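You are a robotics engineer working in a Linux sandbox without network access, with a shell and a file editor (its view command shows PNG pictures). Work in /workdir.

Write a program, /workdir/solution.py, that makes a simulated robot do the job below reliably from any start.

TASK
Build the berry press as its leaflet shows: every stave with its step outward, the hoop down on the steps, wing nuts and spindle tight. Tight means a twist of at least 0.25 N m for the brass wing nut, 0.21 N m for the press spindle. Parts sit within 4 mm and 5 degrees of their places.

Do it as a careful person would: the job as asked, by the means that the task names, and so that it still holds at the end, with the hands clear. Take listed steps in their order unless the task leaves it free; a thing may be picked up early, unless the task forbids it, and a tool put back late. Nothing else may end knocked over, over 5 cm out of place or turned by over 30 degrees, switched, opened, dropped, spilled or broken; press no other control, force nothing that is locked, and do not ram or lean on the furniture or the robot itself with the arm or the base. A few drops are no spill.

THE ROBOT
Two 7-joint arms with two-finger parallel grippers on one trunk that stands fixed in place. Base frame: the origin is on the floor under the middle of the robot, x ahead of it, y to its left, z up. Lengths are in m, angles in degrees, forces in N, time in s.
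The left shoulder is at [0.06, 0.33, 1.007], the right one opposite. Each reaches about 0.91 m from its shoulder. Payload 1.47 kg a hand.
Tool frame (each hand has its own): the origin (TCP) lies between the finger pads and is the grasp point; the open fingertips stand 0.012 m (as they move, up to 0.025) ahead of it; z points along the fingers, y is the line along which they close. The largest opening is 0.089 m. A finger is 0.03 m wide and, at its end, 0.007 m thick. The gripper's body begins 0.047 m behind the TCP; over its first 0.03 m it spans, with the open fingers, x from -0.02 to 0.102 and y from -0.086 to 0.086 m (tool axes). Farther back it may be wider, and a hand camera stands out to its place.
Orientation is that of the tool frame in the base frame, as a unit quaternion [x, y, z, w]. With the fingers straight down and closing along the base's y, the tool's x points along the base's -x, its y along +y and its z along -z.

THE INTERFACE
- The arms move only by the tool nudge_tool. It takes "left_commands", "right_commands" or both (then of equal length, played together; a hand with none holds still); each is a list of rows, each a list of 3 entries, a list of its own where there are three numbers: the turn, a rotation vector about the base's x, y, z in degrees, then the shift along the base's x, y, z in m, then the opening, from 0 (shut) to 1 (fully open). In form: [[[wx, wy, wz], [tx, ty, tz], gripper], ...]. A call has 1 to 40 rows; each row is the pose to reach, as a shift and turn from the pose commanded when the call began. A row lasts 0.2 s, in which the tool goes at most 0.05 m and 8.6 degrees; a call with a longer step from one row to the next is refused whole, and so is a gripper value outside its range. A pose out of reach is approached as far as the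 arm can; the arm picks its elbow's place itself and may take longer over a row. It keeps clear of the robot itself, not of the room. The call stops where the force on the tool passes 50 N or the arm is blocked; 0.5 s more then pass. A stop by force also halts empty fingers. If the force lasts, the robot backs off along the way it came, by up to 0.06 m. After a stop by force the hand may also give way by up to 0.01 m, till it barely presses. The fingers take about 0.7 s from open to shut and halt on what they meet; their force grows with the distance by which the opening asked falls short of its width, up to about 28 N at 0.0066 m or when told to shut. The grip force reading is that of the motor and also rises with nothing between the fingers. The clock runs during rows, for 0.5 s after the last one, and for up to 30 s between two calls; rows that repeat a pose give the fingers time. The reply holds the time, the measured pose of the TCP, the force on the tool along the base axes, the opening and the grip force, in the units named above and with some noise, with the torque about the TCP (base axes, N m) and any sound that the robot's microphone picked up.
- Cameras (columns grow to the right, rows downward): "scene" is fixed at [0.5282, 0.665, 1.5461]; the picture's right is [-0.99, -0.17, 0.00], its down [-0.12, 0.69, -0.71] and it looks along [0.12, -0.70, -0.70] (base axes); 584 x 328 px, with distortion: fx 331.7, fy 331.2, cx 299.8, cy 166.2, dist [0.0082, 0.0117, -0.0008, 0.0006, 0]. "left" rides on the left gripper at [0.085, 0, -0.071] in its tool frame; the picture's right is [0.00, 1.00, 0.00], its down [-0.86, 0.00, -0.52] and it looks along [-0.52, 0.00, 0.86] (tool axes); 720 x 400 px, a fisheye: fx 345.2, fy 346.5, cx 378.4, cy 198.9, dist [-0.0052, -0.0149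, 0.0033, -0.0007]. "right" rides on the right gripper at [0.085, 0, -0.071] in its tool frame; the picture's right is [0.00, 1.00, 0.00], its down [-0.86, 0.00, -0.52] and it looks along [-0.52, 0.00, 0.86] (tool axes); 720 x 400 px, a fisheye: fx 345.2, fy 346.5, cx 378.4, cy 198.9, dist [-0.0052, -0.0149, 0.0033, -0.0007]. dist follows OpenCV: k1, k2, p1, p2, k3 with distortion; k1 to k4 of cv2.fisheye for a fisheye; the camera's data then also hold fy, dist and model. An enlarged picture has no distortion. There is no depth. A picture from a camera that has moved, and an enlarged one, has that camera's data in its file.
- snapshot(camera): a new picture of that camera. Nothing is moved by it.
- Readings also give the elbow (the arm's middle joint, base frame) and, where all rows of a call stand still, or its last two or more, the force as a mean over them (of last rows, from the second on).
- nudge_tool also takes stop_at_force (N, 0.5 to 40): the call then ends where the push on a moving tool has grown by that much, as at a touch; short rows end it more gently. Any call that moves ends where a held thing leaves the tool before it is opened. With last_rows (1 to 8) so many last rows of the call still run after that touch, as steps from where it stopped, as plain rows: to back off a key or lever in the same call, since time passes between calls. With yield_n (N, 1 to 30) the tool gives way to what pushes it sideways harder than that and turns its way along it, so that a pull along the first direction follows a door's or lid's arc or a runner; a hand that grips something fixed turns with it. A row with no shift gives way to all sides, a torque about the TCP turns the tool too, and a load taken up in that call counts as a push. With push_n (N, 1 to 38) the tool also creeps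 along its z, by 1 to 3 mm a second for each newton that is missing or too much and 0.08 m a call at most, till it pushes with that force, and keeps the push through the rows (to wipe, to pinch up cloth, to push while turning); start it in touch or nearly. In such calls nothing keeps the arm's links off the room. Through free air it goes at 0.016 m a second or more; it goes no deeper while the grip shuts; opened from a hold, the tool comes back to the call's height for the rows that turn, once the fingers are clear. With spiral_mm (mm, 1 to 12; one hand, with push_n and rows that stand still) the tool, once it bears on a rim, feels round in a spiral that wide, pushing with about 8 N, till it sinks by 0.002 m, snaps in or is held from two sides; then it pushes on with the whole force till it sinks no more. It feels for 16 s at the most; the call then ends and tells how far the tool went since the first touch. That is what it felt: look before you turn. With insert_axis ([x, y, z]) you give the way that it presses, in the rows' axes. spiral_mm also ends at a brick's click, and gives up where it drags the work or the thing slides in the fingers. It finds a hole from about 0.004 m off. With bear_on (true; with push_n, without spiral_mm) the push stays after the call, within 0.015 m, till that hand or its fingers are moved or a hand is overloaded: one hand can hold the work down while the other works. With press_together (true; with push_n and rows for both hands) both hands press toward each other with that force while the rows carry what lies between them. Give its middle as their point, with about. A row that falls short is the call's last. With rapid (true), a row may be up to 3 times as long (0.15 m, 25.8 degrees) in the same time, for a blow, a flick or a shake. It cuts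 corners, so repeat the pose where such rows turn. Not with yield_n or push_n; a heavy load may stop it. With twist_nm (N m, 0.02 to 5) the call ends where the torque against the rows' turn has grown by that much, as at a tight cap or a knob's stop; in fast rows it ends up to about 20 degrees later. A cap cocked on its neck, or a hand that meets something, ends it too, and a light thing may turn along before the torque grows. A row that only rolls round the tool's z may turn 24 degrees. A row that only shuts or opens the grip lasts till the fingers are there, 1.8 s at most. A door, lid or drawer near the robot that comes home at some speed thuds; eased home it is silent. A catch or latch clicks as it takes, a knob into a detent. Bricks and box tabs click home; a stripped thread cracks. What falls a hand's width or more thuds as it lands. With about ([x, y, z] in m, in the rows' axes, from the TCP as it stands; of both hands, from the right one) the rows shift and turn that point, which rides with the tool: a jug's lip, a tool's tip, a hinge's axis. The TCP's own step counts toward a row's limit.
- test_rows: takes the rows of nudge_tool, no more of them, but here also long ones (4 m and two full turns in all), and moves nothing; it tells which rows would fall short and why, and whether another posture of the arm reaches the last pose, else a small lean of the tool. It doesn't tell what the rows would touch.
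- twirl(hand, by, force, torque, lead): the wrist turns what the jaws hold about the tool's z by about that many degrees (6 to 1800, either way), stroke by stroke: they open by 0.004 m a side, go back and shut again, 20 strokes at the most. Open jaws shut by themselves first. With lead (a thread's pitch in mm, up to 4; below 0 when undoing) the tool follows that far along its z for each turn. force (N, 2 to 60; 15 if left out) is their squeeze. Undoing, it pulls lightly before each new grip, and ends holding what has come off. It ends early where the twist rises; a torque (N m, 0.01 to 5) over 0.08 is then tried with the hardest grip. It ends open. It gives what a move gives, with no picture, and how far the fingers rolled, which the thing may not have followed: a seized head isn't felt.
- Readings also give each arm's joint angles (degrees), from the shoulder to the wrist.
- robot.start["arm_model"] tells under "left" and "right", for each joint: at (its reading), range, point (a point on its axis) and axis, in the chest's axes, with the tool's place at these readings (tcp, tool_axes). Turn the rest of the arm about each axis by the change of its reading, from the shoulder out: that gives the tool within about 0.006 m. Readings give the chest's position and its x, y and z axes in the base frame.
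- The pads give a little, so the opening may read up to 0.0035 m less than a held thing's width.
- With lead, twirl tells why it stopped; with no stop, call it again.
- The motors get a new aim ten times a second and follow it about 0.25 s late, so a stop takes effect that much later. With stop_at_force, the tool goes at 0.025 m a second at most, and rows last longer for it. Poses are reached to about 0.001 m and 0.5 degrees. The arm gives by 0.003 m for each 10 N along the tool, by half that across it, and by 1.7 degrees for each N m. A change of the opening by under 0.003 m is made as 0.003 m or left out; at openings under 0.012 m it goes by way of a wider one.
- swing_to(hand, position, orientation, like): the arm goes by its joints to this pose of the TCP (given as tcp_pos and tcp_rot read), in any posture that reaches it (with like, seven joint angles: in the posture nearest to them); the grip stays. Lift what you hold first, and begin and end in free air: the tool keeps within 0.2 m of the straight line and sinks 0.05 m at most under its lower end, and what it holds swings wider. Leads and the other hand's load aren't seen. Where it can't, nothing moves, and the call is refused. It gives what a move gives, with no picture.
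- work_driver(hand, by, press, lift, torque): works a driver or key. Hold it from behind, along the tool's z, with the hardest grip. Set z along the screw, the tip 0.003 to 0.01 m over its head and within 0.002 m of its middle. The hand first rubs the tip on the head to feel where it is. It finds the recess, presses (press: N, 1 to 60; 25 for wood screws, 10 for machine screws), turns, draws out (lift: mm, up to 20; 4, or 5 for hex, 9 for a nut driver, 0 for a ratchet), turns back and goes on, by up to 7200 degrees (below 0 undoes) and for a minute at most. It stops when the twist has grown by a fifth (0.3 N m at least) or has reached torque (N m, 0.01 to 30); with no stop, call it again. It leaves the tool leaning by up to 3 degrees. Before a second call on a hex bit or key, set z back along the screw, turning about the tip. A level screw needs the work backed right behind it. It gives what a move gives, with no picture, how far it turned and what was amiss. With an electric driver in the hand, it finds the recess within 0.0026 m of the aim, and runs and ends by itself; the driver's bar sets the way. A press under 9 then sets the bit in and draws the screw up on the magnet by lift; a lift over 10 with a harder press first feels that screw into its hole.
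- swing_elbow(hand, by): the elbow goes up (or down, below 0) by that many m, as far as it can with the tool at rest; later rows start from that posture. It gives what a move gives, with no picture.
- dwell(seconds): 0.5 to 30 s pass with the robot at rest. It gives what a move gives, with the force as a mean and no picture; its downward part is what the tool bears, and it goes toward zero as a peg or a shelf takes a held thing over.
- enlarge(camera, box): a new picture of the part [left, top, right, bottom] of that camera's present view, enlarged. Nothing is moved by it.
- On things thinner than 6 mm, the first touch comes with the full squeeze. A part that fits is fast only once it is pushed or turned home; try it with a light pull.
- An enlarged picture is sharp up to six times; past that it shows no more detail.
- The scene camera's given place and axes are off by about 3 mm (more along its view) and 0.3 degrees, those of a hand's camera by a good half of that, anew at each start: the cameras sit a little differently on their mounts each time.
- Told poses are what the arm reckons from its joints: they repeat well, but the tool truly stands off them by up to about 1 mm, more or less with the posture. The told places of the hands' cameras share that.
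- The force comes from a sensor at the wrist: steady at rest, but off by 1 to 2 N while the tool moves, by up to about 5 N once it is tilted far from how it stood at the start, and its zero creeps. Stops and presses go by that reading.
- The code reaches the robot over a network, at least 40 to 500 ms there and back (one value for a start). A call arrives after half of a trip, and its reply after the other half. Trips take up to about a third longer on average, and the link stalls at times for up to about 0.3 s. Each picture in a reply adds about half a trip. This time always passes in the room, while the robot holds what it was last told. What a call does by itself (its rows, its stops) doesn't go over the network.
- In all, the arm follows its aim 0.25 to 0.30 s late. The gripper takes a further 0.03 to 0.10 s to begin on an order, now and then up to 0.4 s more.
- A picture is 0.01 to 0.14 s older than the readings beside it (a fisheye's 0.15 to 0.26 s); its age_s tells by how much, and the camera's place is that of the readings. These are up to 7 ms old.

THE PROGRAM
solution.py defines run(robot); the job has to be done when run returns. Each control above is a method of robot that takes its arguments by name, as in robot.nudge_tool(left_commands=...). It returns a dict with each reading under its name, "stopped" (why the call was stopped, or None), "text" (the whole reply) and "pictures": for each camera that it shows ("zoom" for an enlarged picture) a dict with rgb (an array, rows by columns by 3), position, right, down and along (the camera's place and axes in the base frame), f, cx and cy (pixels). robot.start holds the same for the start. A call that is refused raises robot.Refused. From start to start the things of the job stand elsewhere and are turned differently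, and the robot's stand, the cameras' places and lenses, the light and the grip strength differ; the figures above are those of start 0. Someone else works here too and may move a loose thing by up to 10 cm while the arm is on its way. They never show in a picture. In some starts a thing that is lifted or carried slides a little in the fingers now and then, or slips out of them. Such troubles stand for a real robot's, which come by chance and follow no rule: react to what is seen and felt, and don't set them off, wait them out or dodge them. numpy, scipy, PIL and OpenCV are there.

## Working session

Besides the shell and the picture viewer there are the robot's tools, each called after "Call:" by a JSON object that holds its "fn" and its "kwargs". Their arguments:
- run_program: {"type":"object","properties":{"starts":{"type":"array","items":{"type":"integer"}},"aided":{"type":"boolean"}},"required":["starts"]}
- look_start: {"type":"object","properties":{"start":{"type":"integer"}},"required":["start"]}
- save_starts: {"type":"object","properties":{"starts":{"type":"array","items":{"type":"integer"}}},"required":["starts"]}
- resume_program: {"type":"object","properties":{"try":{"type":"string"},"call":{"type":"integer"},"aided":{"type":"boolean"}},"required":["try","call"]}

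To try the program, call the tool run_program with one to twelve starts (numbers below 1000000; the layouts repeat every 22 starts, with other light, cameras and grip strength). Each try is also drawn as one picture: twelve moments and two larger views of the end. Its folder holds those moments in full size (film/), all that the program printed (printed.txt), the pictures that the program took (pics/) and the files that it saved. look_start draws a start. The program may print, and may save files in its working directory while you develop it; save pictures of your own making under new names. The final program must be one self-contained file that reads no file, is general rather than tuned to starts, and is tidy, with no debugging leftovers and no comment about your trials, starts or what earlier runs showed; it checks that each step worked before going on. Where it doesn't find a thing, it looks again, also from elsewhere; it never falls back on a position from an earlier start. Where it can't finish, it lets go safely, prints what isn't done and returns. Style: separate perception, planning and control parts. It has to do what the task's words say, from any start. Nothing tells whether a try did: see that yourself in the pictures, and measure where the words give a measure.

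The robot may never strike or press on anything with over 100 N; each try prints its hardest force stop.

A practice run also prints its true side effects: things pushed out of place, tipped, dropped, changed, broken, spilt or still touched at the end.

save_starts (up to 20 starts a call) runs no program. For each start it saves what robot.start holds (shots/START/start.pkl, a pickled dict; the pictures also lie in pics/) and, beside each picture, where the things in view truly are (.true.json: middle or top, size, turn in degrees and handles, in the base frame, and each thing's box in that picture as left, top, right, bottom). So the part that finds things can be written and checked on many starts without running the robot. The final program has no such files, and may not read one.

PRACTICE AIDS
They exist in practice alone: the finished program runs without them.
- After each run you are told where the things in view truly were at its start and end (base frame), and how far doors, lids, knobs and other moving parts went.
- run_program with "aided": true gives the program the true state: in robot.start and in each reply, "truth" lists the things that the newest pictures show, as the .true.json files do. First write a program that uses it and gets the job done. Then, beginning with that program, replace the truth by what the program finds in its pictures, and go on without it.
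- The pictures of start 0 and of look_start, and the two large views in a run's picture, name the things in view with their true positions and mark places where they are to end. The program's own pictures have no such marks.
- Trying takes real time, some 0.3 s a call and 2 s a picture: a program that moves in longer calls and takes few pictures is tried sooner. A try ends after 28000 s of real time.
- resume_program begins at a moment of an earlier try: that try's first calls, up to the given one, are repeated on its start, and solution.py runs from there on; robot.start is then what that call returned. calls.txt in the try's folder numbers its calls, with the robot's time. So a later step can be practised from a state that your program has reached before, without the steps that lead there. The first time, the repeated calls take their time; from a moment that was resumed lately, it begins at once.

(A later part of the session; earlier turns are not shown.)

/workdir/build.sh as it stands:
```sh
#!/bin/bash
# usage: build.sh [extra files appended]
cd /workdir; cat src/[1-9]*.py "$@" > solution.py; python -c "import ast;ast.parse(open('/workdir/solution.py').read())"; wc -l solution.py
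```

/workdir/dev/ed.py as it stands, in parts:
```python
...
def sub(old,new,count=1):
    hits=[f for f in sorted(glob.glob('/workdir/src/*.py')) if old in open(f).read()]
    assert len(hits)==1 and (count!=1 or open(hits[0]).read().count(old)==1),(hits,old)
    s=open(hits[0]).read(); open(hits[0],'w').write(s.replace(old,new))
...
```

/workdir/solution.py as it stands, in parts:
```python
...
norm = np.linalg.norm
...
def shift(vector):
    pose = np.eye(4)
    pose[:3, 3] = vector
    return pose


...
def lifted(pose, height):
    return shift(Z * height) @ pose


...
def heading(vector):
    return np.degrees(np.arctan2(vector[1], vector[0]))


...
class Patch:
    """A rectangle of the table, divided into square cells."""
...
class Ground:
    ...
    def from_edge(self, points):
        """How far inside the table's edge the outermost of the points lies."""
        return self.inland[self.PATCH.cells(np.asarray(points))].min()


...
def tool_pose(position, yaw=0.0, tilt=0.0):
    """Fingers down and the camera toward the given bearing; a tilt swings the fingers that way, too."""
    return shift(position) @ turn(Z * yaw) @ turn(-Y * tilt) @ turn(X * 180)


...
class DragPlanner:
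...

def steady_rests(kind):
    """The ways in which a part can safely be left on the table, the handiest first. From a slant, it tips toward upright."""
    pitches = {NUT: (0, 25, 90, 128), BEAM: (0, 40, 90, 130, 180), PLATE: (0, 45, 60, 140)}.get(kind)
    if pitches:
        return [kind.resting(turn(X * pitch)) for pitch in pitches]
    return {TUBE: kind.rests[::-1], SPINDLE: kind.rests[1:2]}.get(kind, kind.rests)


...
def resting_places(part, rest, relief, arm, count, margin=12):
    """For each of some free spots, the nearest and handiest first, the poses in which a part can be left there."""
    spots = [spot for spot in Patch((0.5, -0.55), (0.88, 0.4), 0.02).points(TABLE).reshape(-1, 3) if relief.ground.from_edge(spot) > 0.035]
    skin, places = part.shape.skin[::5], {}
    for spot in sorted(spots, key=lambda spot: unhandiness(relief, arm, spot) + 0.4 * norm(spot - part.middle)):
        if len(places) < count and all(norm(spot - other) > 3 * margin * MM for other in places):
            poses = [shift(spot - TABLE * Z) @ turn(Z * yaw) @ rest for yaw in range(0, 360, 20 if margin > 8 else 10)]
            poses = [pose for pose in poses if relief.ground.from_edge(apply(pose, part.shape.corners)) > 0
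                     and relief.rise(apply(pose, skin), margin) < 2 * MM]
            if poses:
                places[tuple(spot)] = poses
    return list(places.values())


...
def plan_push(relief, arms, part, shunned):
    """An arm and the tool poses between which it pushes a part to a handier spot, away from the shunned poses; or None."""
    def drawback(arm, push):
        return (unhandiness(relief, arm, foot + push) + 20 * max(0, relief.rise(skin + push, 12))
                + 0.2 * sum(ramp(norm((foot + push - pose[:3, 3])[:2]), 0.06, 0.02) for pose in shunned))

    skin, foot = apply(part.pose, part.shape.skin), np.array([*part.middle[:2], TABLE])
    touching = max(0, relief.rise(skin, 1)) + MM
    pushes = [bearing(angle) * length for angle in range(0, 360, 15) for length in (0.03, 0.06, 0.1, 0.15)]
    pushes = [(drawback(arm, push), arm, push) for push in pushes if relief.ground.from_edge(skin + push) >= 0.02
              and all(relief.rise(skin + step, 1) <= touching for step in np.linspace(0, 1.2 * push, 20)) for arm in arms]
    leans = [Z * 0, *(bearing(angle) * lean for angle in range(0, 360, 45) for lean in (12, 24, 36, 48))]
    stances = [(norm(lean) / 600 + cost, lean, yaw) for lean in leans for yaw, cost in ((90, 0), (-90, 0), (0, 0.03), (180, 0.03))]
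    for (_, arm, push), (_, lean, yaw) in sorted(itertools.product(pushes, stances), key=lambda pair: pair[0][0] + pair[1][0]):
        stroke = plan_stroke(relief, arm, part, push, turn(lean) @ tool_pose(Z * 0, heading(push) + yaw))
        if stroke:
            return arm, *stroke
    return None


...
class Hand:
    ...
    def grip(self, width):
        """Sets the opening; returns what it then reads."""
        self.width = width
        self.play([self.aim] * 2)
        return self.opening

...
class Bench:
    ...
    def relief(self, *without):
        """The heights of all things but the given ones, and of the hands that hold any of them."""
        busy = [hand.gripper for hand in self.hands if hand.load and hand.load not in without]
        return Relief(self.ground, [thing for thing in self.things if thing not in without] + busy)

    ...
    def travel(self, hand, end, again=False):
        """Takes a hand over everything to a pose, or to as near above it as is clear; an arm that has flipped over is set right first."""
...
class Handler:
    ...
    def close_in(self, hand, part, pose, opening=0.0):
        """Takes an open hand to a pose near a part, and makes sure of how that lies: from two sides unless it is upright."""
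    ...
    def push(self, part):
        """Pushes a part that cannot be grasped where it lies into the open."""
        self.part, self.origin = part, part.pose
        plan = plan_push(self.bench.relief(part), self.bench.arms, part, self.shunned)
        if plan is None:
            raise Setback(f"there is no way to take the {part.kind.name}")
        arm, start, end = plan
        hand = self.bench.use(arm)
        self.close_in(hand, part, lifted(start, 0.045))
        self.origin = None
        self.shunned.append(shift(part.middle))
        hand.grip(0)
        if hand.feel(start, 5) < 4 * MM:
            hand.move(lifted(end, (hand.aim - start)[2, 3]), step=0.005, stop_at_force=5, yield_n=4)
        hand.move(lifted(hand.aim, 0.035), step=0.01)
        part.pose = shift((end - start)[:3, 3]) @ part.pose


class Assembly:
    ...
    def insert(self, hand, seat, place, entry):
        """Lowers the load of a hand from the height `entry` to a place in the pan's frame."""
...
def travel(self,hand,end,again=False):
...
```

```bash
cd /workdir && cat src/40_arm.py src/50_control.py
```

```text
# ======================================================================================================================
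# Planning
# ======================================================================================================================

def turns(axis, angles):
    """Rotation matrices about one axis."""
    return Rotation.from_rotvec(np.outer(angles, axis), degrees=True).as_matrix()


def tool_pose(position, yaw=0.0, tilt=0.0):
    """Fingers down and the camera toward the given bearing; a tilt swings the fingers that way, too."""
    return shift(position) @ turn(Z * yaw) @ turn(-Y * tilt) @ turn(X * 180)


Posture = collections.namedtuple("Posture", "joints strain elbow wrist")


class Arm:
    """The kinematics of one arm."""

    UPPER = np.array([0.0525, 0, 0.293])
    FORE = np.array([-0.0775, 0, 0.3425])
    HAND = np.array([-0.076, 0, 0.2468])
    ROLLS = np.arange(-168.0, 169, 4)
    UNROLL = turns(Z, -ROLLS - 180)
    STRAIGHT = 22.9
    LEAST_BEND = 17

    def __init__(self, side, chest):
        self.sign = 1 if side == "left" else -1
        self.shoulder = np.asarray(chest) + [0.06, 0.33 * self.sign, 0]

    def pose(self, joints):
        """The tool pose at the given joint angles."""
        first, second, third, elbow, twist, nod, roll = (turn(Y * angle if k % 2 else -Z * self.sign * angle)
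                                                         for k, angle in enumerate(joints))
        wrist = shift(self.shoulder) @ first @ second @ third @ shift(self.UPPER) @ elbow @ shift(self.FORE)
        return wrist @ twist @ nod @ shift(self.HAND) @ roll @ turn(Z * 180)

    def posture(self, pose, roll=None):
        """The easiest elbow-up posture for a tool pose, if need be with the last joint near `roll`; None if out of reach."""
        hands = pose[:3, :3] @ self.UNROLL
        reach = pose[:3, 3] - hands @ self.HAND - self.shoulder
        length, toward = norm(reach, axis=1), unit(reach)
        upper, fore = norm(self.UPPER), norm(self.FORE)
        bend = np.degrees(np.arccos(np.clip((length ** 2 - upper ** 2 - fore ** 2) / (2 * upper * fore), -1, 1)))
        if bend.max() < self.LEAST_BEND:
            return None
        unbend = turns(Y, -bend - self.STRAIGHT)
        sine, _, cosine = unit(unbend @ self.UPPER + self.FORE).T
        hinge = hands[:, :, 1]
        along = (hinge * toward).sum(1)
        across = unit(hinge - along[:, None] * toward)
        share = -cosine * along / (np.abs(sine) * np.sqrt(1 - along ** 2) + 1e-9)
        possible = (np.abs(share) < 1) & (bend > self.LEAST_BEND) & (bend < 145)
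        if roll is not None:
            possible &= np.abs(-self.sign * self.ROLLS - roll) < 70
        best = None
        for branch in (-1, 1):
            swivel = share[:, None] * across + branch * np.sqrt(np.abs(1 - share ** 2))[:, None] * np.cross(toward, across)
            forearm = cosine[:, None] * toward + np.abs(sine)[:, None] * swivel
            under = (toward - cosine[:, None] * forearm) / sine[:, None]
            elbow_axis = np.cross(forearm, under)
            twist = np.degrees(np.arctan2(-(hinge * under).sum(1), (hinge * elbow_axis).sum(1)))
            nod = np.degrees(np.arctan2(-(hands[:, :, 0] * forearm).sum(1), (hands[:, :, 2] * forearm).sum(1)))
            lean = np.degrees(np.arccos(np.clip((elbow_axis * unit(np.cross(Z, toward))).sum(1), -1, 1)))
            strain = ((lean / 50) ** 2 + (twist / 90) ** 2 + (self.ROLLS / 150) ** 4 + (20 / (bend + 1e-6)) ** 3
                      + (twist / 45) ** 2 * np.exp(-(nod / 20) ** 2) + 3 * ramp(nod, 25, 0))
            strain[~possible | (lean > 75) | (np.abs(twist) > 140) | (nod < -85) | (nod > 160)] = np.inf
            k = strain.argmin()
            if strain[k] < (best.strain if best else np.inf):
                upper_arm = np.column_stack([under[k], elbow_axis[k], forearm[k]]) @ unbend[k]
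                joints = np.array([*self._shoulder_angles(upper_arm), bend[k] + self.STRAIGHT, twist[k], nod[k], self.ROLLS[k]])
                joints[::2] *= -self.sign
                best = Posture(joints, strain[k], self.shoulder + upper_arm @ self.UPPER, self.shoulder + reach[k])
        return best

    def inward(self, pose):
        return unit((self.shoulder + 0.4 * X - pose[:3, 3]) * [1, 1, 0])

    def reaches(self, pose):
        return bool(self.posture(pose) or self.posture(shift(self.inward(pose) * 4 * MM) @ pose))

    def within_reach(self, pose):
        """The pose, drawn in toward the shoulder as far as it takes to reach it."""
        return next(filter(self.posture, (shift(self.inward(pose) * pull) @ pose for pull in np.arange(0, 0.3, 0.004))), pose)

    def leaned_into_reach(self, pose, depth, most=20):
        """The pose, leaned toward the shoulder about a point `depth` under it as far as it takes to reach it."""
        pivot, axis = shift(pose[:3, 3] - Z * depth), np.cross(Z, unit((self.shoulder - pose[:3, 3]) * [1, 1, 0]))
        return next(filter(self.posture, (pivot @ turn(axis * lean) @ inverse(pivot) @ pose for lean in np.arange(0, most, 0.7))), pose)

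    @staticmethod
    def _shoulder_angles(upper_arm):
        first, third = heading(upper_arm[:, 2]), heading(upper_arm[2] * [-1, 1, 0])
        second = angle_between(upper_arm[:, 2], Z)
        if abs(first) + abs(third) > 180:
            return wrapped(first + 180), -second, wrapped(third + 180)
        return first, second, third


def easiest(arms, poses):
    """The arm, and the one of the tool poses, at which there is the least strain."""
    def strain(choice):
        postures = [choice[0].posture(lifted(choice[1], height)) for height in (0, 0.05)]
        return sum(posture.strain if posture else 100 for posture in postures)

    return min(itertools.product(arms, poses), key=strain)


# ======================================================================================================================
# Control
# ======================================================================================================================

FULL_OPENING = 88.8 * MM
CAMERA = frame([0.085, 0, -0.071], [-0.856, 0, -0.517], [-0.517, 0, 0.856])


class Setback(Exception):
    """A step did not work out. `places` are where a load that was lost on its way may have fallen."""

    def __init__(self, reason, places=()):
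        super().__init__(reason)
        self.places = places


class Hand:
    """One arm with its gripper and camera. `load` is the thing it holds, `hold` that thing's pose in the tool frame."""

    WIND_LIMIT = 175

    def __init__(self, robot, side, readings):
        self.robot, self.side, self.readings = robot, side, readings
        self.arm = Arm(side, readings["chest position"])
        self.lens = robot.start["pictures"][side]
        self.mount = np.eye(4)
        self.width = FULL_OPENING
        self.load = self.hold = self.grasp = None
        self.aim = self.pose

    def reading(self, name):
        return np.array(self.readings[f"{self.side}_{name}"])

    @property
    def pose(self):
        return shift(self.reading("tcp_pos")) @ turn(Rotation.from_quat(self.reading("tcp_rot")).as_rotvec(degrees=True))

    @property
    def opening(self):
        return float(self.reading("opening"))

    @property
    def wind(self):
        """How far the last joint stands turned in the sense of tightening."""
        return -self.arm.sign * self.reading("joint angles")[6]

    @property
    def tangled(self):
        """Whether the shoulder, the elbow or the wrist has flipped over."""
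        first, _, third, elbow, twist, _, _ = self.reading("joint angles")
        return max(abs(first), abs(third), abs(twist)) > 130 or elbow < Arm.STRAIGHT + 3

    @property
    def gripper(self):
        return Thing(None, self.pose, gripper_shape(int(np.clip(round(self.opening / MM), 1, 89))))

    @property
    def points(self):
        """Points on the gripper and its load, in the tool frame."""
        own = hand_points(*sorted(round(width, 3) for width in (self.opening, self.opening if self.load else self.width)))
        return np.vstack([own, load_points(self.load.shape, self.hold)]) if self.load else own

    def call(self, control, **arguments):
        try:
            reply = getattr(self.robot, control)(**arguments)
        except self.robot.Refused as refusal:
            raise Setback(f"the robot refused a move: {refusal}") from refusal
        self.readings.update(reply)
        if self.load:
            self.load.pose = self.pose @ self.hold
        return reply

    def play(self, poses, **options):
        """Goes through the poses, a row for each; returns why the call was stopped, if it was."""
        start, grip = self.pose, float(np.clip(self.width / FULL_OPENING, 0, 1))
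        rows = [[rotation_between(self.aim, pose).tolist(), (pose - self.aim)[:3, 3].tolist(), grip] for pose in poses]
        stopped = self.call("nudge_tool", **{f"{self.side}_commands": rows}, **options)["stopped"]
        miss = (self.pose - poses[-1])[:3, 3]
        if stopped or options.keys() & {"yield_n", "push_n"} or norm(miss) > 2 * MM or norm(rotation_between(self.pose, poses[-1])) > 1.5:
            self.aim = self.pose
        else:
            self.aim = shift(miss * 0.4 * (not options and apart(self.aim, poses[-1]) > 0.02)) @ poses[-1]
        if self.load and self.opening < 1.5 * MM:
            name, self.load = self.load.kind.name, None
            raise Setback(f"the {name} slipped out of the fingers", [start[:3, 3], self.pose[:3, 3]])
        return stopped

    def move(self, *targets, step=0.045, **options):
        """Goes straight from target to target and comes to rest; returns why it stopped short, if it did."""
        if not self.arm.reaches(targets[-1]):
            raise Setback("the arm does not reach that far")
        poses = [pose for pair in zip([self.aim, *targets], targets) for pose in interpolate(*pair, step)]
        count = next((k for k, pose in enumerate(poses[:38]) if norm(rotation_between(self.aim, pose)) > 170), 38)
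        if count >= len(poses):
            return self.play(poses + poses[-1:], **options)
        stopped = self.play(poses[:count] + poses[count - 1:count], **options)
        if stopped or apart(self.pose, poses[count - 1]) > 0.02:
            return stopped or "it fell short"
        return self.move(*poses[count:], step=step, **options)

    def move_over(self, target):
        """Goes straight over a pose at its present height; where it does not reach that high, it feels its way lower."""
        level = lifted(target, max(0, (self.aim - target)[2, 3]))
        if self.arm.reaches(level):
            self.move(level)
        else:
            self.move(next(filter(self.arm.reaches, interpolate(level, target, 0.01)), target), step=0.004, stop_at_force=5)

    def feel(self, target, force, beyond=0.0):
        """Comes slowly down on a pose, and `beyond` it, till it touches; returns how high above the pose the tool stands."""
        self.move_over(target)
        self.move(lifted(target, -beyond), step=0.004, stop_at_force=force)
        return (self.pose - target)[2, 3]

    def grip(self, width):
        """Sets the opening; returns what it then reads."""
        self.width = width
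        self.play([self.aim] * 2)
        return self.opening

    def release(self, opening, retreat):
        """Lets go and backs off; where a finger catches, it goes back and tries with less of an opening."""
        start, held, self.load = self.aim, min(opening, self.opening), None
        for width in (opening, (opening + held) / 2):
            if self.grip(width) > width + 1.5 * MM and width < opening:
                break
            if not self.move(self.arm.leaned_into_reach(start @ retreat, 0.06), step=0.005, stop_at_force=10):
                return
            self.move(start, step=0.005)
        self.grip(opening)
        raise Setback("the fingers did not come clear")

    def work_in(self, height, beyond):
        """Feels round for the hole under the load and follows it down; returns whether the tool got down to a height."""
        for _ in range(2):
            start = self.pose
            sank = self.play([self.aim] * 3, push_n=8, spiral_mm=4, insert_axis=[0, 0, -1]) or apart(start, self.pose) > 0.04
            above = self.pose[2, 3] - height
            if above < 3.5 * MM or sank and self.feel(lifted(self.pose, -above), 5, beyond) < 3.5 * MM:
                return True
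            if not sank:
                break
        return False

    def drag(self, poses):
        """Takes a heavy load along the table in stages, after each of which the hand stops lifting or pressing it."""
        borne, sag = self.reading("ft_force")[2], 0.0
        for stage in filter(len, np.split(np.array(poses), [1, 2, 3, 5, 9, 15, 23])):
            sag += 0.6 * MM * (self.reading("ft_force")[2] - borne)
            if self.move(*(lifted(pose, sag) for pose in stage), step=0.005):
                break
            sag = 0.0
        self.play([self.aim] * 6, yield_n=2)

    def roll(self, angle, step=23, rise=0.0, **options):
        parts = np.linspace(0, angle, int(abs(angle) / step) + 2)[0 if rise else 1:]
        return self.play([lifted(self.aim, rise) @ turn(Z * part) for part in parts], **options)

    def screw(self, thread, lowest):
        """Runs down the screw that stands between the open fingers, a turn at a time; returns whether it came tight.

        The fingers follow it down to the height `lowest`, and end open.
        """
        opening, place = self.width, self.aim[:3, 3].copy()
        for _ in range(round((place[2] - lowest) / thread.pitch) + 6):
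            self.roll(-180 * max(0, (self.wind + self.WIND_LIMIT + 22) // 180), rise=4 * MM)
            self.aim = self.pose
            self.move(frame(place, self.pose[:3, 1], -Z))
            if self.grip(0) < 15 * MM:
                self.grip(opening)
                break
            start = self.wind
            stopped = self.roll(1.03 * (self.WIND_LIMIT - start), 23 if place[2] - lowest > 2 * thread.pitch else 12,
                                push_n=4, twist_nm=0.15)
            place[2] = max(lowest, place[2] - thread.pitch * (self.wind - start) / 360)
            tight = stopped and self.wrench(1.6 * thread.twist)
            self.grip(opening)
            if tight:
                return True
        return False

    def wrench(self, twist):
        """Turns on by small steps; returns whether the twist was reached."""
        for _ in range(20):
            if self.wind >= self.WIND_LIMIT:
                break
            self.roll(3)
            if self.reading("moment")[2] >= twist:
                return True
        return False

    def swing(self, joints):
        pose = self.arm.pose(joints)
        self.call("swing_to", hand=self.side, position=pose[:3, 3].tolist(), like=[float(angle) for angle in joints],
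                  orientation=Rotation.from_matrix(pose[:3, :3]).as_quat().tolist())
        self.aim = self.pose

    def untangle(self):
        """Takes the arm by its joints, with the fingers swung up and ahead on the way, to its usual posture."""
        for joints in np.linspace(self.reading("joint angles"), [0, 0, 0, 100, 0, 10, 0], 6)[1:]:
            self.swing(joints)
        self.swing([0, 5, 0, 85, 0, 75, 0])

    def look(self, points=None):
        """An enlarged picture of the given points, or of as much as the camera shows."""
        height, width = self.lens["rgb"].shape[:2]
        middle, half = np.array([self.lens["cx"], self.lens["cy"]]), height // 2
        if points is not None:
            local = apply(inverse(self.pose @ CAMERA), points)
            pixels = middle + unit(local[:, :2]) * self.lens["f"] * np.arccos(unit(local)[:, 2:])
            middle, half = (pixels.min(0) + pixels.max(0)) / 2, int(np.clip(np.ptp(pixels, axis=0).max() / 2 + 30, 100, half))
        column, row = np.clip(middle, half, [width - half, height - half]).astype(int).tolist()
        reply = self.call("enlarge", camera=self.side, box=[column - half, row - half, column + half, row + half])
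        return View(reply["pictures"]["zoom"], self.mount, [self.gripper])
```

```bash
cd /workdir && cat src/20_kit.py; cat dev/dry.py; cat dev/keep.sh; cat dev/ed.py
```

```text
# ======================================================================================================================
# The kit and the gripper (the shapes are given in millimetres)
# ======================================================================================================================

Grip = collections.namedtuple("Grip", "point line width cost")


class Kind:
    """A kind of part.

    `paint` pairs colours with points inside the part that show them. `rests` are the pitch and roll of the other ways
    in which it can lie. It looks the same every `period` degrees about its z axis (0: it is round). Each of its `grips`
    is the point between the pads, the line along which they close, the part's width there, and a cost.
    The `frail` grips will do to move it about the table, but not to fit it.
    """

    def __init__(self, name, shape, paint, period=360, rests=(), grips=(), frail=(), flips=False):
        self.name, self.shape, self.period = name, shape, period
        self.paint = [(colour, np.asarray(points, float) * MM) for colour, points in paint]
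        self.rests = [self.resting(turn(X * pitch) @ turn(Z * roll)) for pitch, roll in [(0, 0), *rests]]
        self.twins = [turn(Z * angle) for angle in range(0, 360, period or 30)]
        if flips:
            self.twins += [shift(2 * shape.middle) @ turn(X * 180) @ twin for twin in self.twins]
        self.grips = [Grip(np.asarray(point, float) * MM, line, width * MM, cost) for point, line, width, cost in [*grips, *frail]]
        self.firm_grips = self.grips[:len(grips)]

    def paint_at(self, pose):
        """The paint as it shows from above: a wooden part that lies on its back hides its fittings."""
        hidden = pose[2, 2] < -0.5 and any(colour == "wood" for colour, _ in self.paint)
        return [("wood" if hidden else colour, points) for colour, points in self.paint]

    def resting(self, turned):
        """The pose on the table, with the middle over the base's origin, of a part that is turned this way."""
        middle = apply(turned, self.shape.middle)
        return shift([-middle[0], -middle[1], TABLE - apply(turned, self.shape.corners)[:, 2].min()]) @ turned


def dotted(start, end, count=6):
    return np.linspace(start, end, count)


def pan_kind():
    """Origin on the table under its middle; the rods stand on the x axis, the spout points along -y."""
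    corner = 1 / np.cos(np.radians(15))
    dish = [cylinder(99, 0, 12), *wall(58.3 * corner, 80.6 * corner, 12, 37.7, 12), *wall(96, 100, 12, 29.3, 15, 90)]
    lugs = [box((side * 94, side * 125.6), (-13.5, 13.5), (6, 27.9)) for side in (-1, 1)]
    rods = [cylinder(4, 27.9, 147) + X * side * 112 for side in (-1, 1)]
    threads = [lathe((3.7, 147), (3.7, 169.8), (2.8, 171)) + X * side * 112 for side in (-1, 1)]
    spout = np.vstack([box((-21, 21), [-92], (6, 28)), box((-11, 11), [-119], (6, 17))])
    wedge = np.array([[63.3, -2.7, 37.7], [77.7, -6.5, 37.7], [77.7, 6.5, 37.7], [63.3, 2.7, 37.7]])
    marks = [circle(radius * corner, 37.7, 12) for radius in (58.3, 80.6)] + [circle(radius, 29.3, 30, 90) for radius in (94.8, 99.2)]
    marks += [apply(turn(Z * angle), wedge) for angle in range(0, 360, 30)]
    shape = Shape([*lugs, *threads], [(mark, Z) for mark in marks], [*dish, spout, *rods], spacing=4)
    return Kind("pan", shape, [("red", circle(90, 25, 12)), ("red", box((-5, 0, 5), (-109, -113), [15]))],
                grips=[(bearing(angle) * 69.4 + Z * 34, bearing(angle), 22.5, 0) for angle in range(15, 360, 30)])


def stave_kind():
    """Origin in the middle of its foot; the step faces +y."""
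    lower = np.vstack([box((-11, 11), (-5.7, 5.7), [0]), box((-12.5, 12.5), (-7, 7), (3, 83))])
    upper = np.vstack([box((-12.5, 12.5), (-7, 1), (83, 93)), box((-12.5, 12.5), (-7, -3.5), [105])])
    grips = [(Z * height, line, width, cost + extra) for height, cost in ((71, 0), (52, 1), (30, 4), (8, 5))
             for line, width, extra in ((Y, 14, 0), (X, 25, 2))]
    return Kind("stave", Shape([lower, upper]), [("wood", dotted([0, 0, 35], [0, -4, 98]))],
                rests=[(90, roll) for roll in (0, 180, 90, -90)], grips=[*grips, ([0, -3, 95], X, 25, 7)])


def rack_kind():
    return Kind("rack", Shape([box((-55, 55), (-70, 70), (0, 23.5))], spacing=4), [("wood", box((-48, 0, 48), (-62, 0, 62), [21]))], 180)


def hoop_kind():
    marks = [(circle(radius, z, 96), facing) for radius in (72, 74.5) for z, facing in ((16, Z), (0, -Z))]
    shape = Shape([], marks, wall(72.5, 75, 0.2, 15.8, 24, 7.5), spacing=5)
    return Kind("hoop", shape, [("steel", circle(73.2, 15.5, 24))], 0, grips=[([73.2, 0, 12], X, 3, 0)])


def plate_kind():
    shape = Shape([cylinder(56.8, 0, 14), cylinder(22, 14, 18), cylinder(12, 18, 51.7)])
    return Kind("plate", shape, [("red", dotted(Z * 18, Z * 50)), ("wood", circle(42, 13, 10))], 0, [(140, 0)],
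                [(Z * 34, Y, 24, 0), (Z * 46, Y, 24, 0.8)], frail=[([0, 45, 7], Z, 14, 8)])


def tube_kind():
    shape = Shape([cylinder(8.85, 0, 101)], [(circle(5.6, 101, 24), Z), (circle(5.6, 0, 24), -Z)])
    grips = [(Z * height, Y, 18, cost) for height, cost in ((72, 0), (88, 0.8), (50, 3))]
    return Kind("tube", shape, [("black", dotted(Z * 18, Z * 88, 8))], 0, [(90, 0)], grips, flips=True)


def board_kind():
    """The board with the pegs on which the tubes stand."""
    bodies = [box((-145, 145), (-28, 28), (0, 10)), cylinder(16, 10, 48) + X * 110.5]
    shape = Shape(bodies, [(circle(7.7, 48, 16) + X * 110.5, Z)], [cylinder(3.5, 10, 34) + X * x for x in (-14.7, 40.2)], spacing=4)
    return Kind("board", shape, [("pale", box((-135, -70, 0, 70, 135), (-19, 19), [9]))])


def beam_kind():
    """Origin in the middle of its underside, its length along x."""
    marks = [(circle(8.7, 28, 24), Z), *((circle(4.65, 22, 16) + X * side * 112, Z) for side in (-1, 1))]
    shape = Shape([box((-127.8, 127.8), (-16, 16), (0, 22)), cylinder(14.8, 22, 28)], marks, spacing=4)
    paint = [("wood", box((-122, -90, -50, 50, 90, 122), (-7, 7), [18])), ("brass", circle(12, 27, 8))]
    grips = [(Z * 13, Y, 32, 0), ([40, 0, 13], Y, 32, 8), (Z * 18.5, Y, 32, 8)]
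    return Kind("beam", shape, paint, 180, [(90, 0), (177, 90)], grips, frail=[(Z * 14, Z, 28, 2), (Z * 5, Y, 32, 8)])


def nut_kind():
    """Origin in the middle of its seat, the wings along x."""
    wing = [(8, 3), (19, 8), (22.7, 16), (21.2, 23), (15.2, 23), (8, 13)]
    wings = [[(side * x, y, z) for x, z in wing for y in (-2, 2)] for side in (-1, 1)]
    shape = Shape([cylinder(9.9, 0, 13), *wings], [(circle(4.15, 13, 16), Z), (circle(4.15, 0, 16), -Z)], spacing=1.5)
    paint = [("brass", [*circle(7, 8, 6), *box((-14, 14), [0], [12]), *box((-18, 18), [0], [18])])]
    grips = [(Z * 8.5, bearing(90 + skew), 20, abs(skew) / 15) for skew in (0, -12, 12, -24, 24)]
    frail = [(Z * 16, X, 45.7, 3), *((Z * 16, bearing(skew), 44.6, 5) for skew in (-19.5, 19.5))]
    frail += [([16, 0, 19], Y, 4, 6), ([27, 0, 16], Y, 4, 6)]
    return Kind("wing nut", shape, paint, 180, [(90, 19.5), (90, -19.5), (128, 0)], grips, frail)


def spindle_kind():
    """Origin under its head, the shaft down the z axis, the tommy bar along x."""
    tommy = cylinder(5, -29, 29)[:, ::-1] + Z * 18
    pin = lathe((5.8, -30), (5.8, -80), (3.8, -83))
    shape = Shape([cylinder(11.8, 0, 25.5), tommy, cylinder(6.7, -30, 0), pin], spacing=2)
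    paint = [("red", box((-6, 6), [0], (5, 12, 20))), ("steel", [*dotted(Z * -35, Z * -76), *box((-25, -18, 18, 25), [0], [18])])]
    grips = [(Z * 16, Y, 23.6, 0), *((Z * -22, bearing(skew), 13.6, 0) for skew in (0, -12, 12, -24, 24)), (Z * -48, X, 11.6, 3)]
    grips += [(bearing(angle) * 12.5 + Z * 12.7, Z, 25.5, 7) for angle in range(45, 136, 15)]
    return Kind("spindle", shape, paint, 180, [*((85.5, roll) for roll in (0, -8, 8, -16, 16)), (180, 0)], grips)


PAN, STAVE, RACK, HOOP, PLATE = pan_kind(), stave_kind(), rack_kind(), hoop_kind(), plate_kind()
TUBE, BOARD, BEAM, NUT, SPINDLE = tube_kind(), board_kind(), beam_kind(), nut_kind(), spindle_kind()
PARTS_LIST = {PAN: 1, STAVE: 12, HOOP: 1, PLATE: 1, TUBE: 2, BEAM: 1, NUT: 2, SPINDLE: 1}
SMALL_PARTS = PARTS_LIST.keys() - {PAN}
BOARD_TOP, RACK_TOP, PAN_TOP, BASKET_TOP, BEAM_TOP = np.array([10, 23.5, 37.7, 121.5, 151]) * MM
RODS = box((-112, 112), [0], [0]) * MM
POCKET_RADIUS = 69.3 * MM
RACK_SLOTS = box((-28, 28), (-48, 0, 48), [7.7]) * MM

Seat = collections.namedtuple("Seat", "name kind pose entry gap", defaults=[0.0])
Thread = collections.namedtuple("Thread", "pitch twist")
THREADS = {NUT: Thread(1.25 * MM, 0.25), SPINDLE: Thread(2 * MM, 0.21)}


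def leaflet_seats():
    """Where each part goes in the pan's frame, in the leaflet's order.

    A part first meets the press at `entry` above its place, and is let go at `gap` above it.
    """
    pockets = [turn(Z * (15 + 30 * k)) @ shift([0, POCKET_RADIUS, 0.0165]) for k in range(12)]
    return [*(Seat(f"stave {k + 1}", STAVE, pose, 0.0215) for k, pose in enumerate(pockets)),
            Seat("hoop", HOOP, shift(Z * 0.0995), 0.03, 0.022),
            Seat("plate", PLATE, shift(Z * 0.0165), 0.105, 0.012),
            *(Seat(f"tube {k + 1}", TUBE, shift(rod + Z * 0.028), 0.143, 0.02) for k, rod in enumerate(RODS)),
            Seat("beam", BEAM, shift(Z * 0.129), 0.042),
            *(Seat(f"wing nut {k + 1}", NUT, shift(rod + Z * 0.151), 0.02, 0.008) for k, rod in enumerate(RODS)),
            Seat("spindle", SPINDLE, shift(Z * 0.157), 0.083, 0.048)]


def sits(part, place, leeway=0.0):
    """Whether a part is in its place, or no more than `leeway` above it."""
    local = inverse(place) @ part.pose
    offset = apply(local, part.shape.middle) - part.shape.middle
    upright = abs(local[2, 2]) if part.kind is TUBE else local[2, 2]
    facing = part.kind is not STAVE or local[1, 1] > 0.98
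    return norm(offset[:2]) < 4 * MM and -5 * MM < offset[2] < 3.5 * MM + leeway and upright > np.cos(np.radians(5)) and facing


def fingertips_shape():
    """The lines that the open fingers show to their own camera, in the tool frame."""
    lines = [[(16.7, 51.4, 5), (16.7, 51.4, -30)], [(15.2, 46.5, 10.5), (15.2, 50.5, 10.5)],
             [(10, 44.4, 11), (-10, 44.4, 11)], [(-14.3, 44.4, 5), (-14.3, 44.4, -22)]]
    return Shape([], [(np.array(line) * [1, side, 1], -Z) for line in lines for side in (-1, 1)], [cylinder(1, -99, -98)], spacing=2)


def fingertip(width):
    """How far the fingertips stand ahead of the tool's origin at an opening."""
    return np.sqrt(0.0547 ** 2 - (width / 2 - 0.009) ** 2) - 0.0297


@functools.cache
def gripper_shape(opening):
    """The gripper with its camera in the tool frame, at an opening in whole millimetres."""
    half, tip = opening / 2, fingertip(opening * MM) / MM
    knuckle = min(half + 52, 86)
    finger = [np.vstack([box((-16, 16), (half, half + 7), (tip - 46, tip - 2.5)), box((-13.5, 13.5), (half, half + 7), [tip])]),
              box((-10, 10), (half + 6, half + 12.5), (tip - 46, tip - 11)),
              np.vstack([box((-16, 16), (half, half + 16), (tip - 42, tip - 54)), box((-16, 16), (12, 28), [-47])]),
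              np.vstack([box((-10, 10), [half + 16], [tip - 44]), box((-7, 7), [knuckle], (tip - 68, tip - 86)),
                         box((-10, 10), [30], [-75])])]
    sections = [(-45, 19, 46), (-55, 20.5, 53), (-77, 25.5, 53), (-100, 29, 52), (-145, 37, 48)]
    body = np.vstack([*(box((-x * a, x * a), (-y * b, y * b), [z]) for z, x, y in sections for a, b in ((1, 0.75), (0.55, 1))),
                      box([-57], (-22, 22), (-120, -81))])
    stalk = np.vstack([box((78, 96), (-6, 6), [-92]), box([30], (-6, 6), (-118, -136))])
    camera, flange = box((76, 106), (-14, 14), (-98, -65)), cylinder(44, -280, -145)
    return Shape([part * [1, side, 1] for part in finger for side in (-1, 1)], plain=[body, stalk, camera, flange], spacing=4, pores=5)


"""planner-only dry run: python dev/dry.py LAYOUT..."""
import glob,sys,pickle,time,traceback,os
for f in sorted(glob.glob('/workdir/src/[1-9]*.py')): exec(compile(open(f).read(),f,'exec'))
KINDS={k.name:k for k in (PAN,STAVE,RACK,HOOP,PLATE,TUBE,BOARD,BEAM,NUT,SPINDLE)}
def tilt(p): return round(angle_between(p[:3,2],-Z))
OUT=[]
def print(*a): OUT.append('\n  !!'+' '.join(map(str,a))[:90])
def put(h,p,q=None):
    r=h.readings; r[h.side+'_tcp_pos']=p[:3,3]; r[h.side+'_tcp_rot']=Rotation.from_matrix(p[:3,:3]).as_quat(); h.aim=p
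    if q is not None: r[h.side+'_joint angles']=q
    if h.load: h.load.pose=p@h.hold
def play(h,poses,**o):
    for p in poses:
        q=h.arm.posture(p,h.reading('joint angles')[6]); put(h,p,q and q.joints)
        if q is None: OUT.append('UNREACH')
    h.readings[h.side+'_opening']=h.width or W[0]
W=[0]; Hand.play=play; Hand.look=lambda *a:None; Hand.swing=lambda h,q:(put(h,h.arm.pose(q),q),OUT.append('swing'))
_feel=Hand.feel; Hand.feel=lambda h,t,f,beyond=0:_feel(h,t,f)
refit=lambda *a:1; Bench.watch=lambda *a:None; Bench.measure=lambda *a:True
def fit_seated(t,place,*a): t.pose=frame(place[:3,3],t.pose[:3,1],Z); return 1
Hand.screw=lambda *a:True
def locate(b,part,places,e=0):
    place=places[0]
    hand=min((h for h in b.hands if not h.load),key=lambda h:norm(place-h.arm.shoulder)); b.views_over(b.use(hand.arm),[(max(place[0],.46),place[1])])
Bench.locate=locate
_g=Handler.grasp
def grasp(s,part,t):
    W[0]=t.grasp.width; own=hand_points(t.grasp.width,t.grasp.opening); R=s.bench.relief(part)
    if t.cost>4 or part.kind is PAN or s.ferrying: OUT.append('%s:%s%.1f/%d>%d/r%d,%d%s'%('F-'*s.ferrying+part.kind.name[:3],'LR'[t.arm.sign<0],t.cost,tilt(t.start@t.grasp.tool),tilt(t.end@t.grasp.tool),*(R.clearance(apply(p@t.grasp.tool,own)) for p in(t.start,t.end)),'/w%d'%(t.grasp.width*1000)*(t.grasp.width!=part.kind.grips[0][2])))
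    return _g(s,part,t)
Handler.grasp=grasp
_fe=Handler.ferry; Handler.ferrying=0; Handler.ATTEMPTS=4
def ferry(s,*a):
    s.ferrying=1
    try: _fe(s,*a)
    finally: s.ferrying=0
Handler.ferry=ferry
class R: Refused=KeyError
def dry(L,edit=None,first=0):
    R.start={'chest position':[0,0,1.007],'pictures':{'left':1,'right':1}}
    for s in('left','right'): R.start.update({s+'_tcp_pos':[0,0,0],s+'_tcp_rot':[0,0,0,1],s+'_opening':.0888,s+'_ft_force':[0,0,0]})
    A=Assembly(R); b=A.bench; th,inl,h=pickle.load(open(f'/workdir/tmp/W_{L:02d}.pkl','rb')); b.ground=Ground.__new__(Ground); b.ground.inland,b.ground.heights=inl,h
    b.things=[Thing(KINDS[n],p) for n,p in th]; b.take_stock=lambda:None
    for h in b.hands: p=b.rest_pose(h); put(h,p,h.arm.posture(p).joints)
    if edit: edit(A)
    t0=time.process_time(); OUT.clear()
    try: A.build(); A.withdraw()
    except (Setback,Impasse) as e: print('FAILED',e,A.seats[0].name)
    except Exception: traceback.print_exc()
    sys.stdout.write('L%d %ds pan%s rod%d %s\n'%(L,time.process_time()-t0,(*(b.pan.pose[:2,3]*1000).astype(int).tolist(),int(heading(b.pan.pose[:3,0]))),1000*max(min(norm((r-a.shoulder)[:2]) for a in b.arms) for r in apply(b.pan.pose,RODS)),' '.join(k for k,_ in itertools.groupby(OUT)))); sys.stdout.flush()
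    return A
if __name__=='__main__' and 'dry' in sys.argv[0]:
    for L in sys.argv[1:]: dry(int(L))
#!/bin/bash
# keep.sh RUNPREFIX: moves the pictures out of pics/, which a restart wipes
for d in /workdir/runs/$1*; do [ -d $d/pics ] && mkdir -p $d/kept && cp $d/pics/*zoom.* $d/kept/; done
for d in /workdir/runs/$1*; do echo "== ${d##*/}"; grep -h "^!!" $d/log.txt | cut -c10-130; done
import glob
def sub(old,new,count=1):
    hits=[f for f in sorted(glob.glob('/workdir/src/*.py')) if old in open(f).read()]
    assert len(hits)==1 and (count!=1 or open(hits[0]).read().count(old)==1),(hits,old)
    s=open(hits[0]).read(); open(hits[0],'w').write(s.replace(old,new))
def between(a,b,new):
    hits=[f for f in sorted(glob.glob('/workdir/src/*.py')) if a in open(f).read()]
    assert len(hits)==1,(hits,a)
    s=open(hits[0]).read(); assert s.count(a)==1,a; i=s.index(a); j=s.index(b,i+1) if b else len(s); open(hits[0],'w').write(s[:i]+new+s[j:])
```

```bash
cd /workdir && cat > tmp/e1.py <<'EOF'
import sys; sys.path.insert(0,'dev')
from ed import *
sub('''        self.close_in(hand, part, lifted(start, 0.045))
        self.origin = None
        self.shunned.append(shift(part.middle))
        hand.grip(0)
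''','''        self.close_in(hand, part, tool_pose(part.middle + Z * 0.07, heading((end - start)[:3, 3])))
        self.origin = None
        self.shunned.append(shift(part.middle))
        hand.grip(0)
        self.bench.travel(hand, lifted(start, 0.045))
''')
sub('''def steady_rests(kind):''','''HANDY_AREA = (0.5, -0.55), (0.88, 0.4)


def remoteness(spot):
    """How far a spot lies outside the handy area."""
    return norm(spot[:2] - np.clip(spot[:2], *HANDY_AREA))


def steady_rests(kind):''')
sub('''Patch((0.5, -0.55), (0.88, 0.4), 0.02)''','''Patch(*HANDY_AREA, 0.02)''')
sub('''    pushes = [(drawback(arm, push), arm, push) for push in pushes if relief.ground.from_edge(skin + push) >= 0.02
              and all(''','''    pushes = [push for push in pushes if remoteness(foot + push) <= 0.8 * remoteness(foot) and relief.ground.from_edge(skin + push) >= 0.02]
    pushes = [(drawback(arm, push), arm, push) for push in pushes
              if all(''')
EOF
python tmp/e1.py && ./build.sh && awk 'length>140' solution.py | wc -l; python -m pyflakes solution.py 2>&1 | head; cat dev/drops.py
```

```text
2422 solution.py
0
python3.13: No module named pyflakes
"""planner-only test of dropped parts: python dev/drops.py KIND[:rest,..] N LAYOUT..."""
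import sys; ARGS=sys.argv[1:]; sys.argv=['x']
exec(open('/workdir/dev/dry.py').read())
import builtins
def snapshots(L):
    f=f'/workdir/tmp/S_{L:02d}.pkl'
    if not os.path.exists(f):
        S={}; _i=Assembly.install
        def inst(A,seat):
            b=A.bench
            S.setdefault(seat.name,([(t.kind.name,t.pose,t in b.built) for t in b.things],[s.name for s in A.seats])); return _i(A,seat)
        Assembly.install=inst; dry(L); Assembly.install=_i; pickle.dump(S,open(f,'wb'))
    return pickle.load(open(f,'rb'))
def settled(t):
    """what a part let go on the table comes to"""
    tilt_=angle_between(t.pose[:3,2],Z); rests=t.kind.rests
    if t.kind is BEAM: rests=[rests[0 if tilt_<50 else 1 if tilt_<135 else 2]]
    if t.kind is NUT: rests=rests[:1] if tilt_<40 else rests[1:]
    if t.kind is PLATE: rests=rests[:1] if tilt_<75 else rests[1:]
    up=max((t.pose[:3,:3]@(r@w)[2,:3] for r in rests for w in t.kind.twins),key=lambda u:u[2]); pv=shift(t.middle)
    p=pv@turn(unit(np.cross(up,Z))*angle_between(up,Z))@inverse(pv)@t.pose
    t.pose=lifted(p,TABLE-apply(p,t.shape.corners)[:,2].min())
_pd=Handler.put_down
def put_down(s,hand,end,retreat):
    t=hand.load; _pd(s,hand,end,retreat); OUT.append('@%d'%round(angle_between(t.pose[:3,2],Z))); settled(t)
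Handler.put_down=put_down
_pu=Handler.push
def push(s,part): m=part.middle; _pu(s,part); OUT.append('push%s'%((part.middle-m)[:2]*1000).astype(int))
Handler.push=push
def setup(L,name):
    S=snapshots(L); th,seats=S[name]
    R.start={'chest position':[0,0,1.007],'pictures':{'left':1,'right':1}}
    for s in('left','right'): R.start.update({s+'_tcp_pos':[0,0,0],s+'_tcp_rot':[0,0,0,1],s+'_opening':.0888,s+'_ft_force':[0,0,0]})
    A=Assembly(R); b=A.bench; _,inl,h=pickle.load(open(f'/workdir/tmp/W_{L:02d}.pkl','rb')); b.ground=Ground.__new__(Ground); b.ground.inland,b.ground.heights=inl,h
    b.things=[Thing(KINDS[n],p) for n,p,_ in th]; b.built={t:inverse(th[0][1])@t.pose for t,x in zip(b.things,th) if x[2]}
    if not b.loose(BEAM): b.pan.shape=PAN.shape.joined(BEAM.shape,Z*.129)
    A.seats[:]=[s for n in seats for s in A.seats if s.name==n]
    for h in b.hands: p=b.rest_pose(h); put(h,p,h.arm.posture(p).joints)
    return A
def trial(L,kind,k,seed):
    rng=np.random.default_rng(seed*100+L); names=[s.name for s in leaflet_seats() if s.kind is kind]
    A=setup(L,names[rng.integers(len(names))]); b=A.bench; seat=A.seats[0]; part=A.candidates(seat)[0]
    for o in b.loose(kind):
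        if o is not part: b.built[o]=inverse(b.pan.pose)@o.pose
    del A.seats[1:]; Rl=b.relief(part)
    for _ in range(3000):
        f=rng.random()**2; xy=part.middle*(1-f)+f*(b.pan.pose@seat.pose)[:3,3]+rng.normal(0,.04,3)
        if seed>=500: xy=np.array([rng.uniform(.8,.92),rng.uniform(-.5,.1),0])
        p=shift(xy*[1,1,0])@turn(Z*rng.uniform(0,360))@kind.rests[k]
        if b.ground.from_edge(apply(p,part.shape.corners))>0 and Rl.rise(apply(p,part.shape.skin),0)<MM: break
    part.pose=p; OUT.clear(); t0=time.process_time(); Handler.ATTEMPTS=6; ok='ok'
    try: A.handler.persist(A.install,seat)
    except (Setback,Impasse) as e: ok='FAIL'
    builtins.print(ok,'L%d %s r%d s%d (%.2f %.2f) %ds'%(L,kind.name,k,seed,*xy[:2],time.process_time()-t0),' '.join(k for k,_ in itertools.groupby(OUT)).replace('\n','')[:260],flush=True)
if ARGS:
    name,_,ks=ARGS[0].partition(':'); kind=next(k for n,k in KINDS.items() if name in n)
    for L in ARGS[2:]:
        for k in (map(int,ks.split(',')) if ks else range(len(kind.rests))):
            for seed in range(int(ARGS[1])): trial(int(L),kind,k,seed+10*k)
```

```bash
cd /workdir && export OMP_NUM_THREADS=1 && (timeout 570 python dev/dry.py 0 2 4 6 8 10 12 14 16 18 20 > tmp/dry_a.txt 2>&1 &  timeout 570 python dev/dry.py 1 3 5 7 9 11 13 15 17 19 21 > tmp/dry_b.txt 2>&1; wait); cut -c1-330 tmp/dry_a.txt tmp/dry_b.txt
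```

```text
L0 51s pan(599, -45, -54) rod635 pan:R4.7/15>15/r20,3 sta:L5.0/8>8/r5,3 sta:R5.2/0>0/r5,3 F-win:R9.1/38>38/r12,12/w44 F-win:R10.7/0>67/r12,12/w44 win:R6.2/25>0/r20,5 spi:R5.1/26>52/r8,5/w13
L2 38s pan(599, 39, -55) rod663 pan:R3.5/15>15/r20,20 sta:L5.0/8>8/r5,5 sta:R5.3/0>0/r5,3 win:R4.1/0>0/r3,5 win:R9.7/23>22/r3,5 spi:R6.0/11>75/r20,8/w13
L4 30s pan(603, 65, -59) rod670 pan:R3.4/15>15/r20,20 sta:L4.2/8>8/r5,5 sta:L4.9/0>0/r5,3 pla:R4.1/15>15/r20,3 win:R4.3/7>7/r20,5 spi:R6.2/26>60/r12,5/w13
L6 34s pan(603, 59, -53) rod679 pan:R4.9/30>30/r20,20 sta:L5.0/7>7/r5,3 spi:R5.6/25>68/r20,8/w13
L8 30s pan(599, 51, -54) rod670 pan:R5.1/30>30/r20,12 sta:L5.0/7>8/r5,5 spi:R6.5/23>75/r20,8/w13
L10 31s pan(599, -66, -62) rod613 pan:R1.5/0>0/r20,20 sta:L5.0/7>8/r3,5 sta:R4.4/7>8/r5,5 win:R6.8/37>37/r8,5 spi:R6.2/11>75/r8,8/w13
L12 29s pan(603, 41, -55) rod668 pan:R4.9/30>30/r20,20 sta:L4.2/8>8/r5,5 sta:R5.4/0>0/r5,3 win:R4.0/7>7/r5,5 spi:R5.9/26>60/r20,5/w13
L14 28s pan(599, 7, -49) rod662 pan:R2.4/15>15/r20,20 sta:L5.0/8>8/r5,3 sta:L4.2/0>0/r20,2 sta:R5.4/0>0/r5,3 pla:R5.3/23>22/r20,3 spi:R6.0/26>60/r20,5/w13
L16 44s pan(602, -75, -45) rod644 pan:R2.2/15>15/r20,20 sta:L4.8/7>7/r5,5 sta:L4.7/15>15/r20,3 sta:R5.2/8>7/r5,3 win:R6.4/30>30/r20,5 F-win:R7.4/15>15/r8,12/w44 spi:R5.8/11>75/r20,8/w13
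L18 33s pan(602, 58, -54) rod675 pan:R5.0/30>30/r20,20 sta:L5.0/8>7/r3,5 win:L4.3/15>15/r3,5 spi:R4.8/26>68/r20,8/w13
L20 30s pan(605, 33, -63) rod650 pan:R5.5/30>30/r20,5 sta:L5.1/7>7/r5,3 sta:R5.1/8>7/r5,5 pla:R4.9/15>15/r20,3 spi:R6.0/10>75/r20,8/w13
L1 53s pan(602, -46, -52) rod640 pan:R4.7/15>15/r20,3 sta:L4.9/7>7/r5,5 sta:R5.2/8>7/r5,3 F-win:R5.4/7>8/r5,20/w45 F-spi:R9.2/15>16/r12,20/w25 spi:R5.4/18>67/r20,8/w13
L3 28s pan(601, 16, -52) rod661 pan:R4.8/30>30/r20,20 sta:L4.1/8>8/r5,5 sta:R5.3/0>0/r5,3 pla:R5.3/23>22/r20,3 win:R4.6/8>7/r5,5 spi:R7.7/3>82/r8,8/w13
L5 35s pan(607, 52, -57) rod671 pan:R3.8/15>15/r20,20 sta:L5.0/8>8/r5,3 sta:R5.5/0>0/r5,2 spi:R6.2/11>75/r12,8/w13
L7 38s pan(606, 58, -64) rod660 pan:R4.9/30>30/r20,8 sta:L5.1/7>8/r5,5 sta:R5.5/0>0/r5,3 pla:R5.3/23>22/r20,3 win:R4.5/15>15/r5,5 spi:R4.4/11>67/r20,8/w13
L9 40s pan(646, -45, -62) rod664 pan:R1.6/0>0/r20,20 sta:L4.3/8>7/r5,5 sta:R5.1/22>22/r5,8 sta:R5.4/0>0/r5,3 win:R5.3/15>15/r5,5 F-spi:R12.7/45>45/r5,20/w25 spi:R5.8/18>67/r20,8/w13
L11 34s pan(605, 40, -65) rod650 pan:R5.3/23>23/r20,12 sta:L5.0/7>8/r5,3 sta:L5.2/8>8/r5,5 F-spi:R11.0/29>45/r12,20/w25 spi:R5.7/18>67/r20,8/w13
L13 27s pan(598, 66, -53) rod678 pan:R4.8/30>30/r20,20 sta:L4.9/7>8/r5,3 spi:R7.4/50>38/r5,8/w13
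L15 57s pan(604, -57, -49) rod644 pan:R3.2/7>7/r20,12 sta:L4.9/8>7/r5,3 sta:R4.7/0>0/r8,3 spi:R6.0/26>60/r20,5/w13
L17 32s pan(602, 56, -55) rod674 pan:R4.9/30>30/r20,20 sta:L5.0/7>7/r3,5 sta:R4.1/7>8/r5,3 hoo:L5.1/30>30/r20,3 spi:R6.0/26>60/r20,5/w13
L19 29s pan(603, -53, -50) rod642 pan:R3.4/15>15/r20,8 sta:L4.1/8>8/r5,5 sta:R5.2/7>8/r5,3 pla:R5.3/22>22/r20,3 win:R4.6/15>15/r12,5 spi:R6.4/12>75/r20,8/w13
L21 30s pan(603, -51, -67) rod612 pan:R2.4/15>15/r20,20 sta:L5.0/8>7/r5,5 sta:R5.4/8>7/r5,3 pla:R4.1/15>15/r20,3 win:R6.0/30>30/r3,5 spi:R6.7/13>75/r12,8/w13
```

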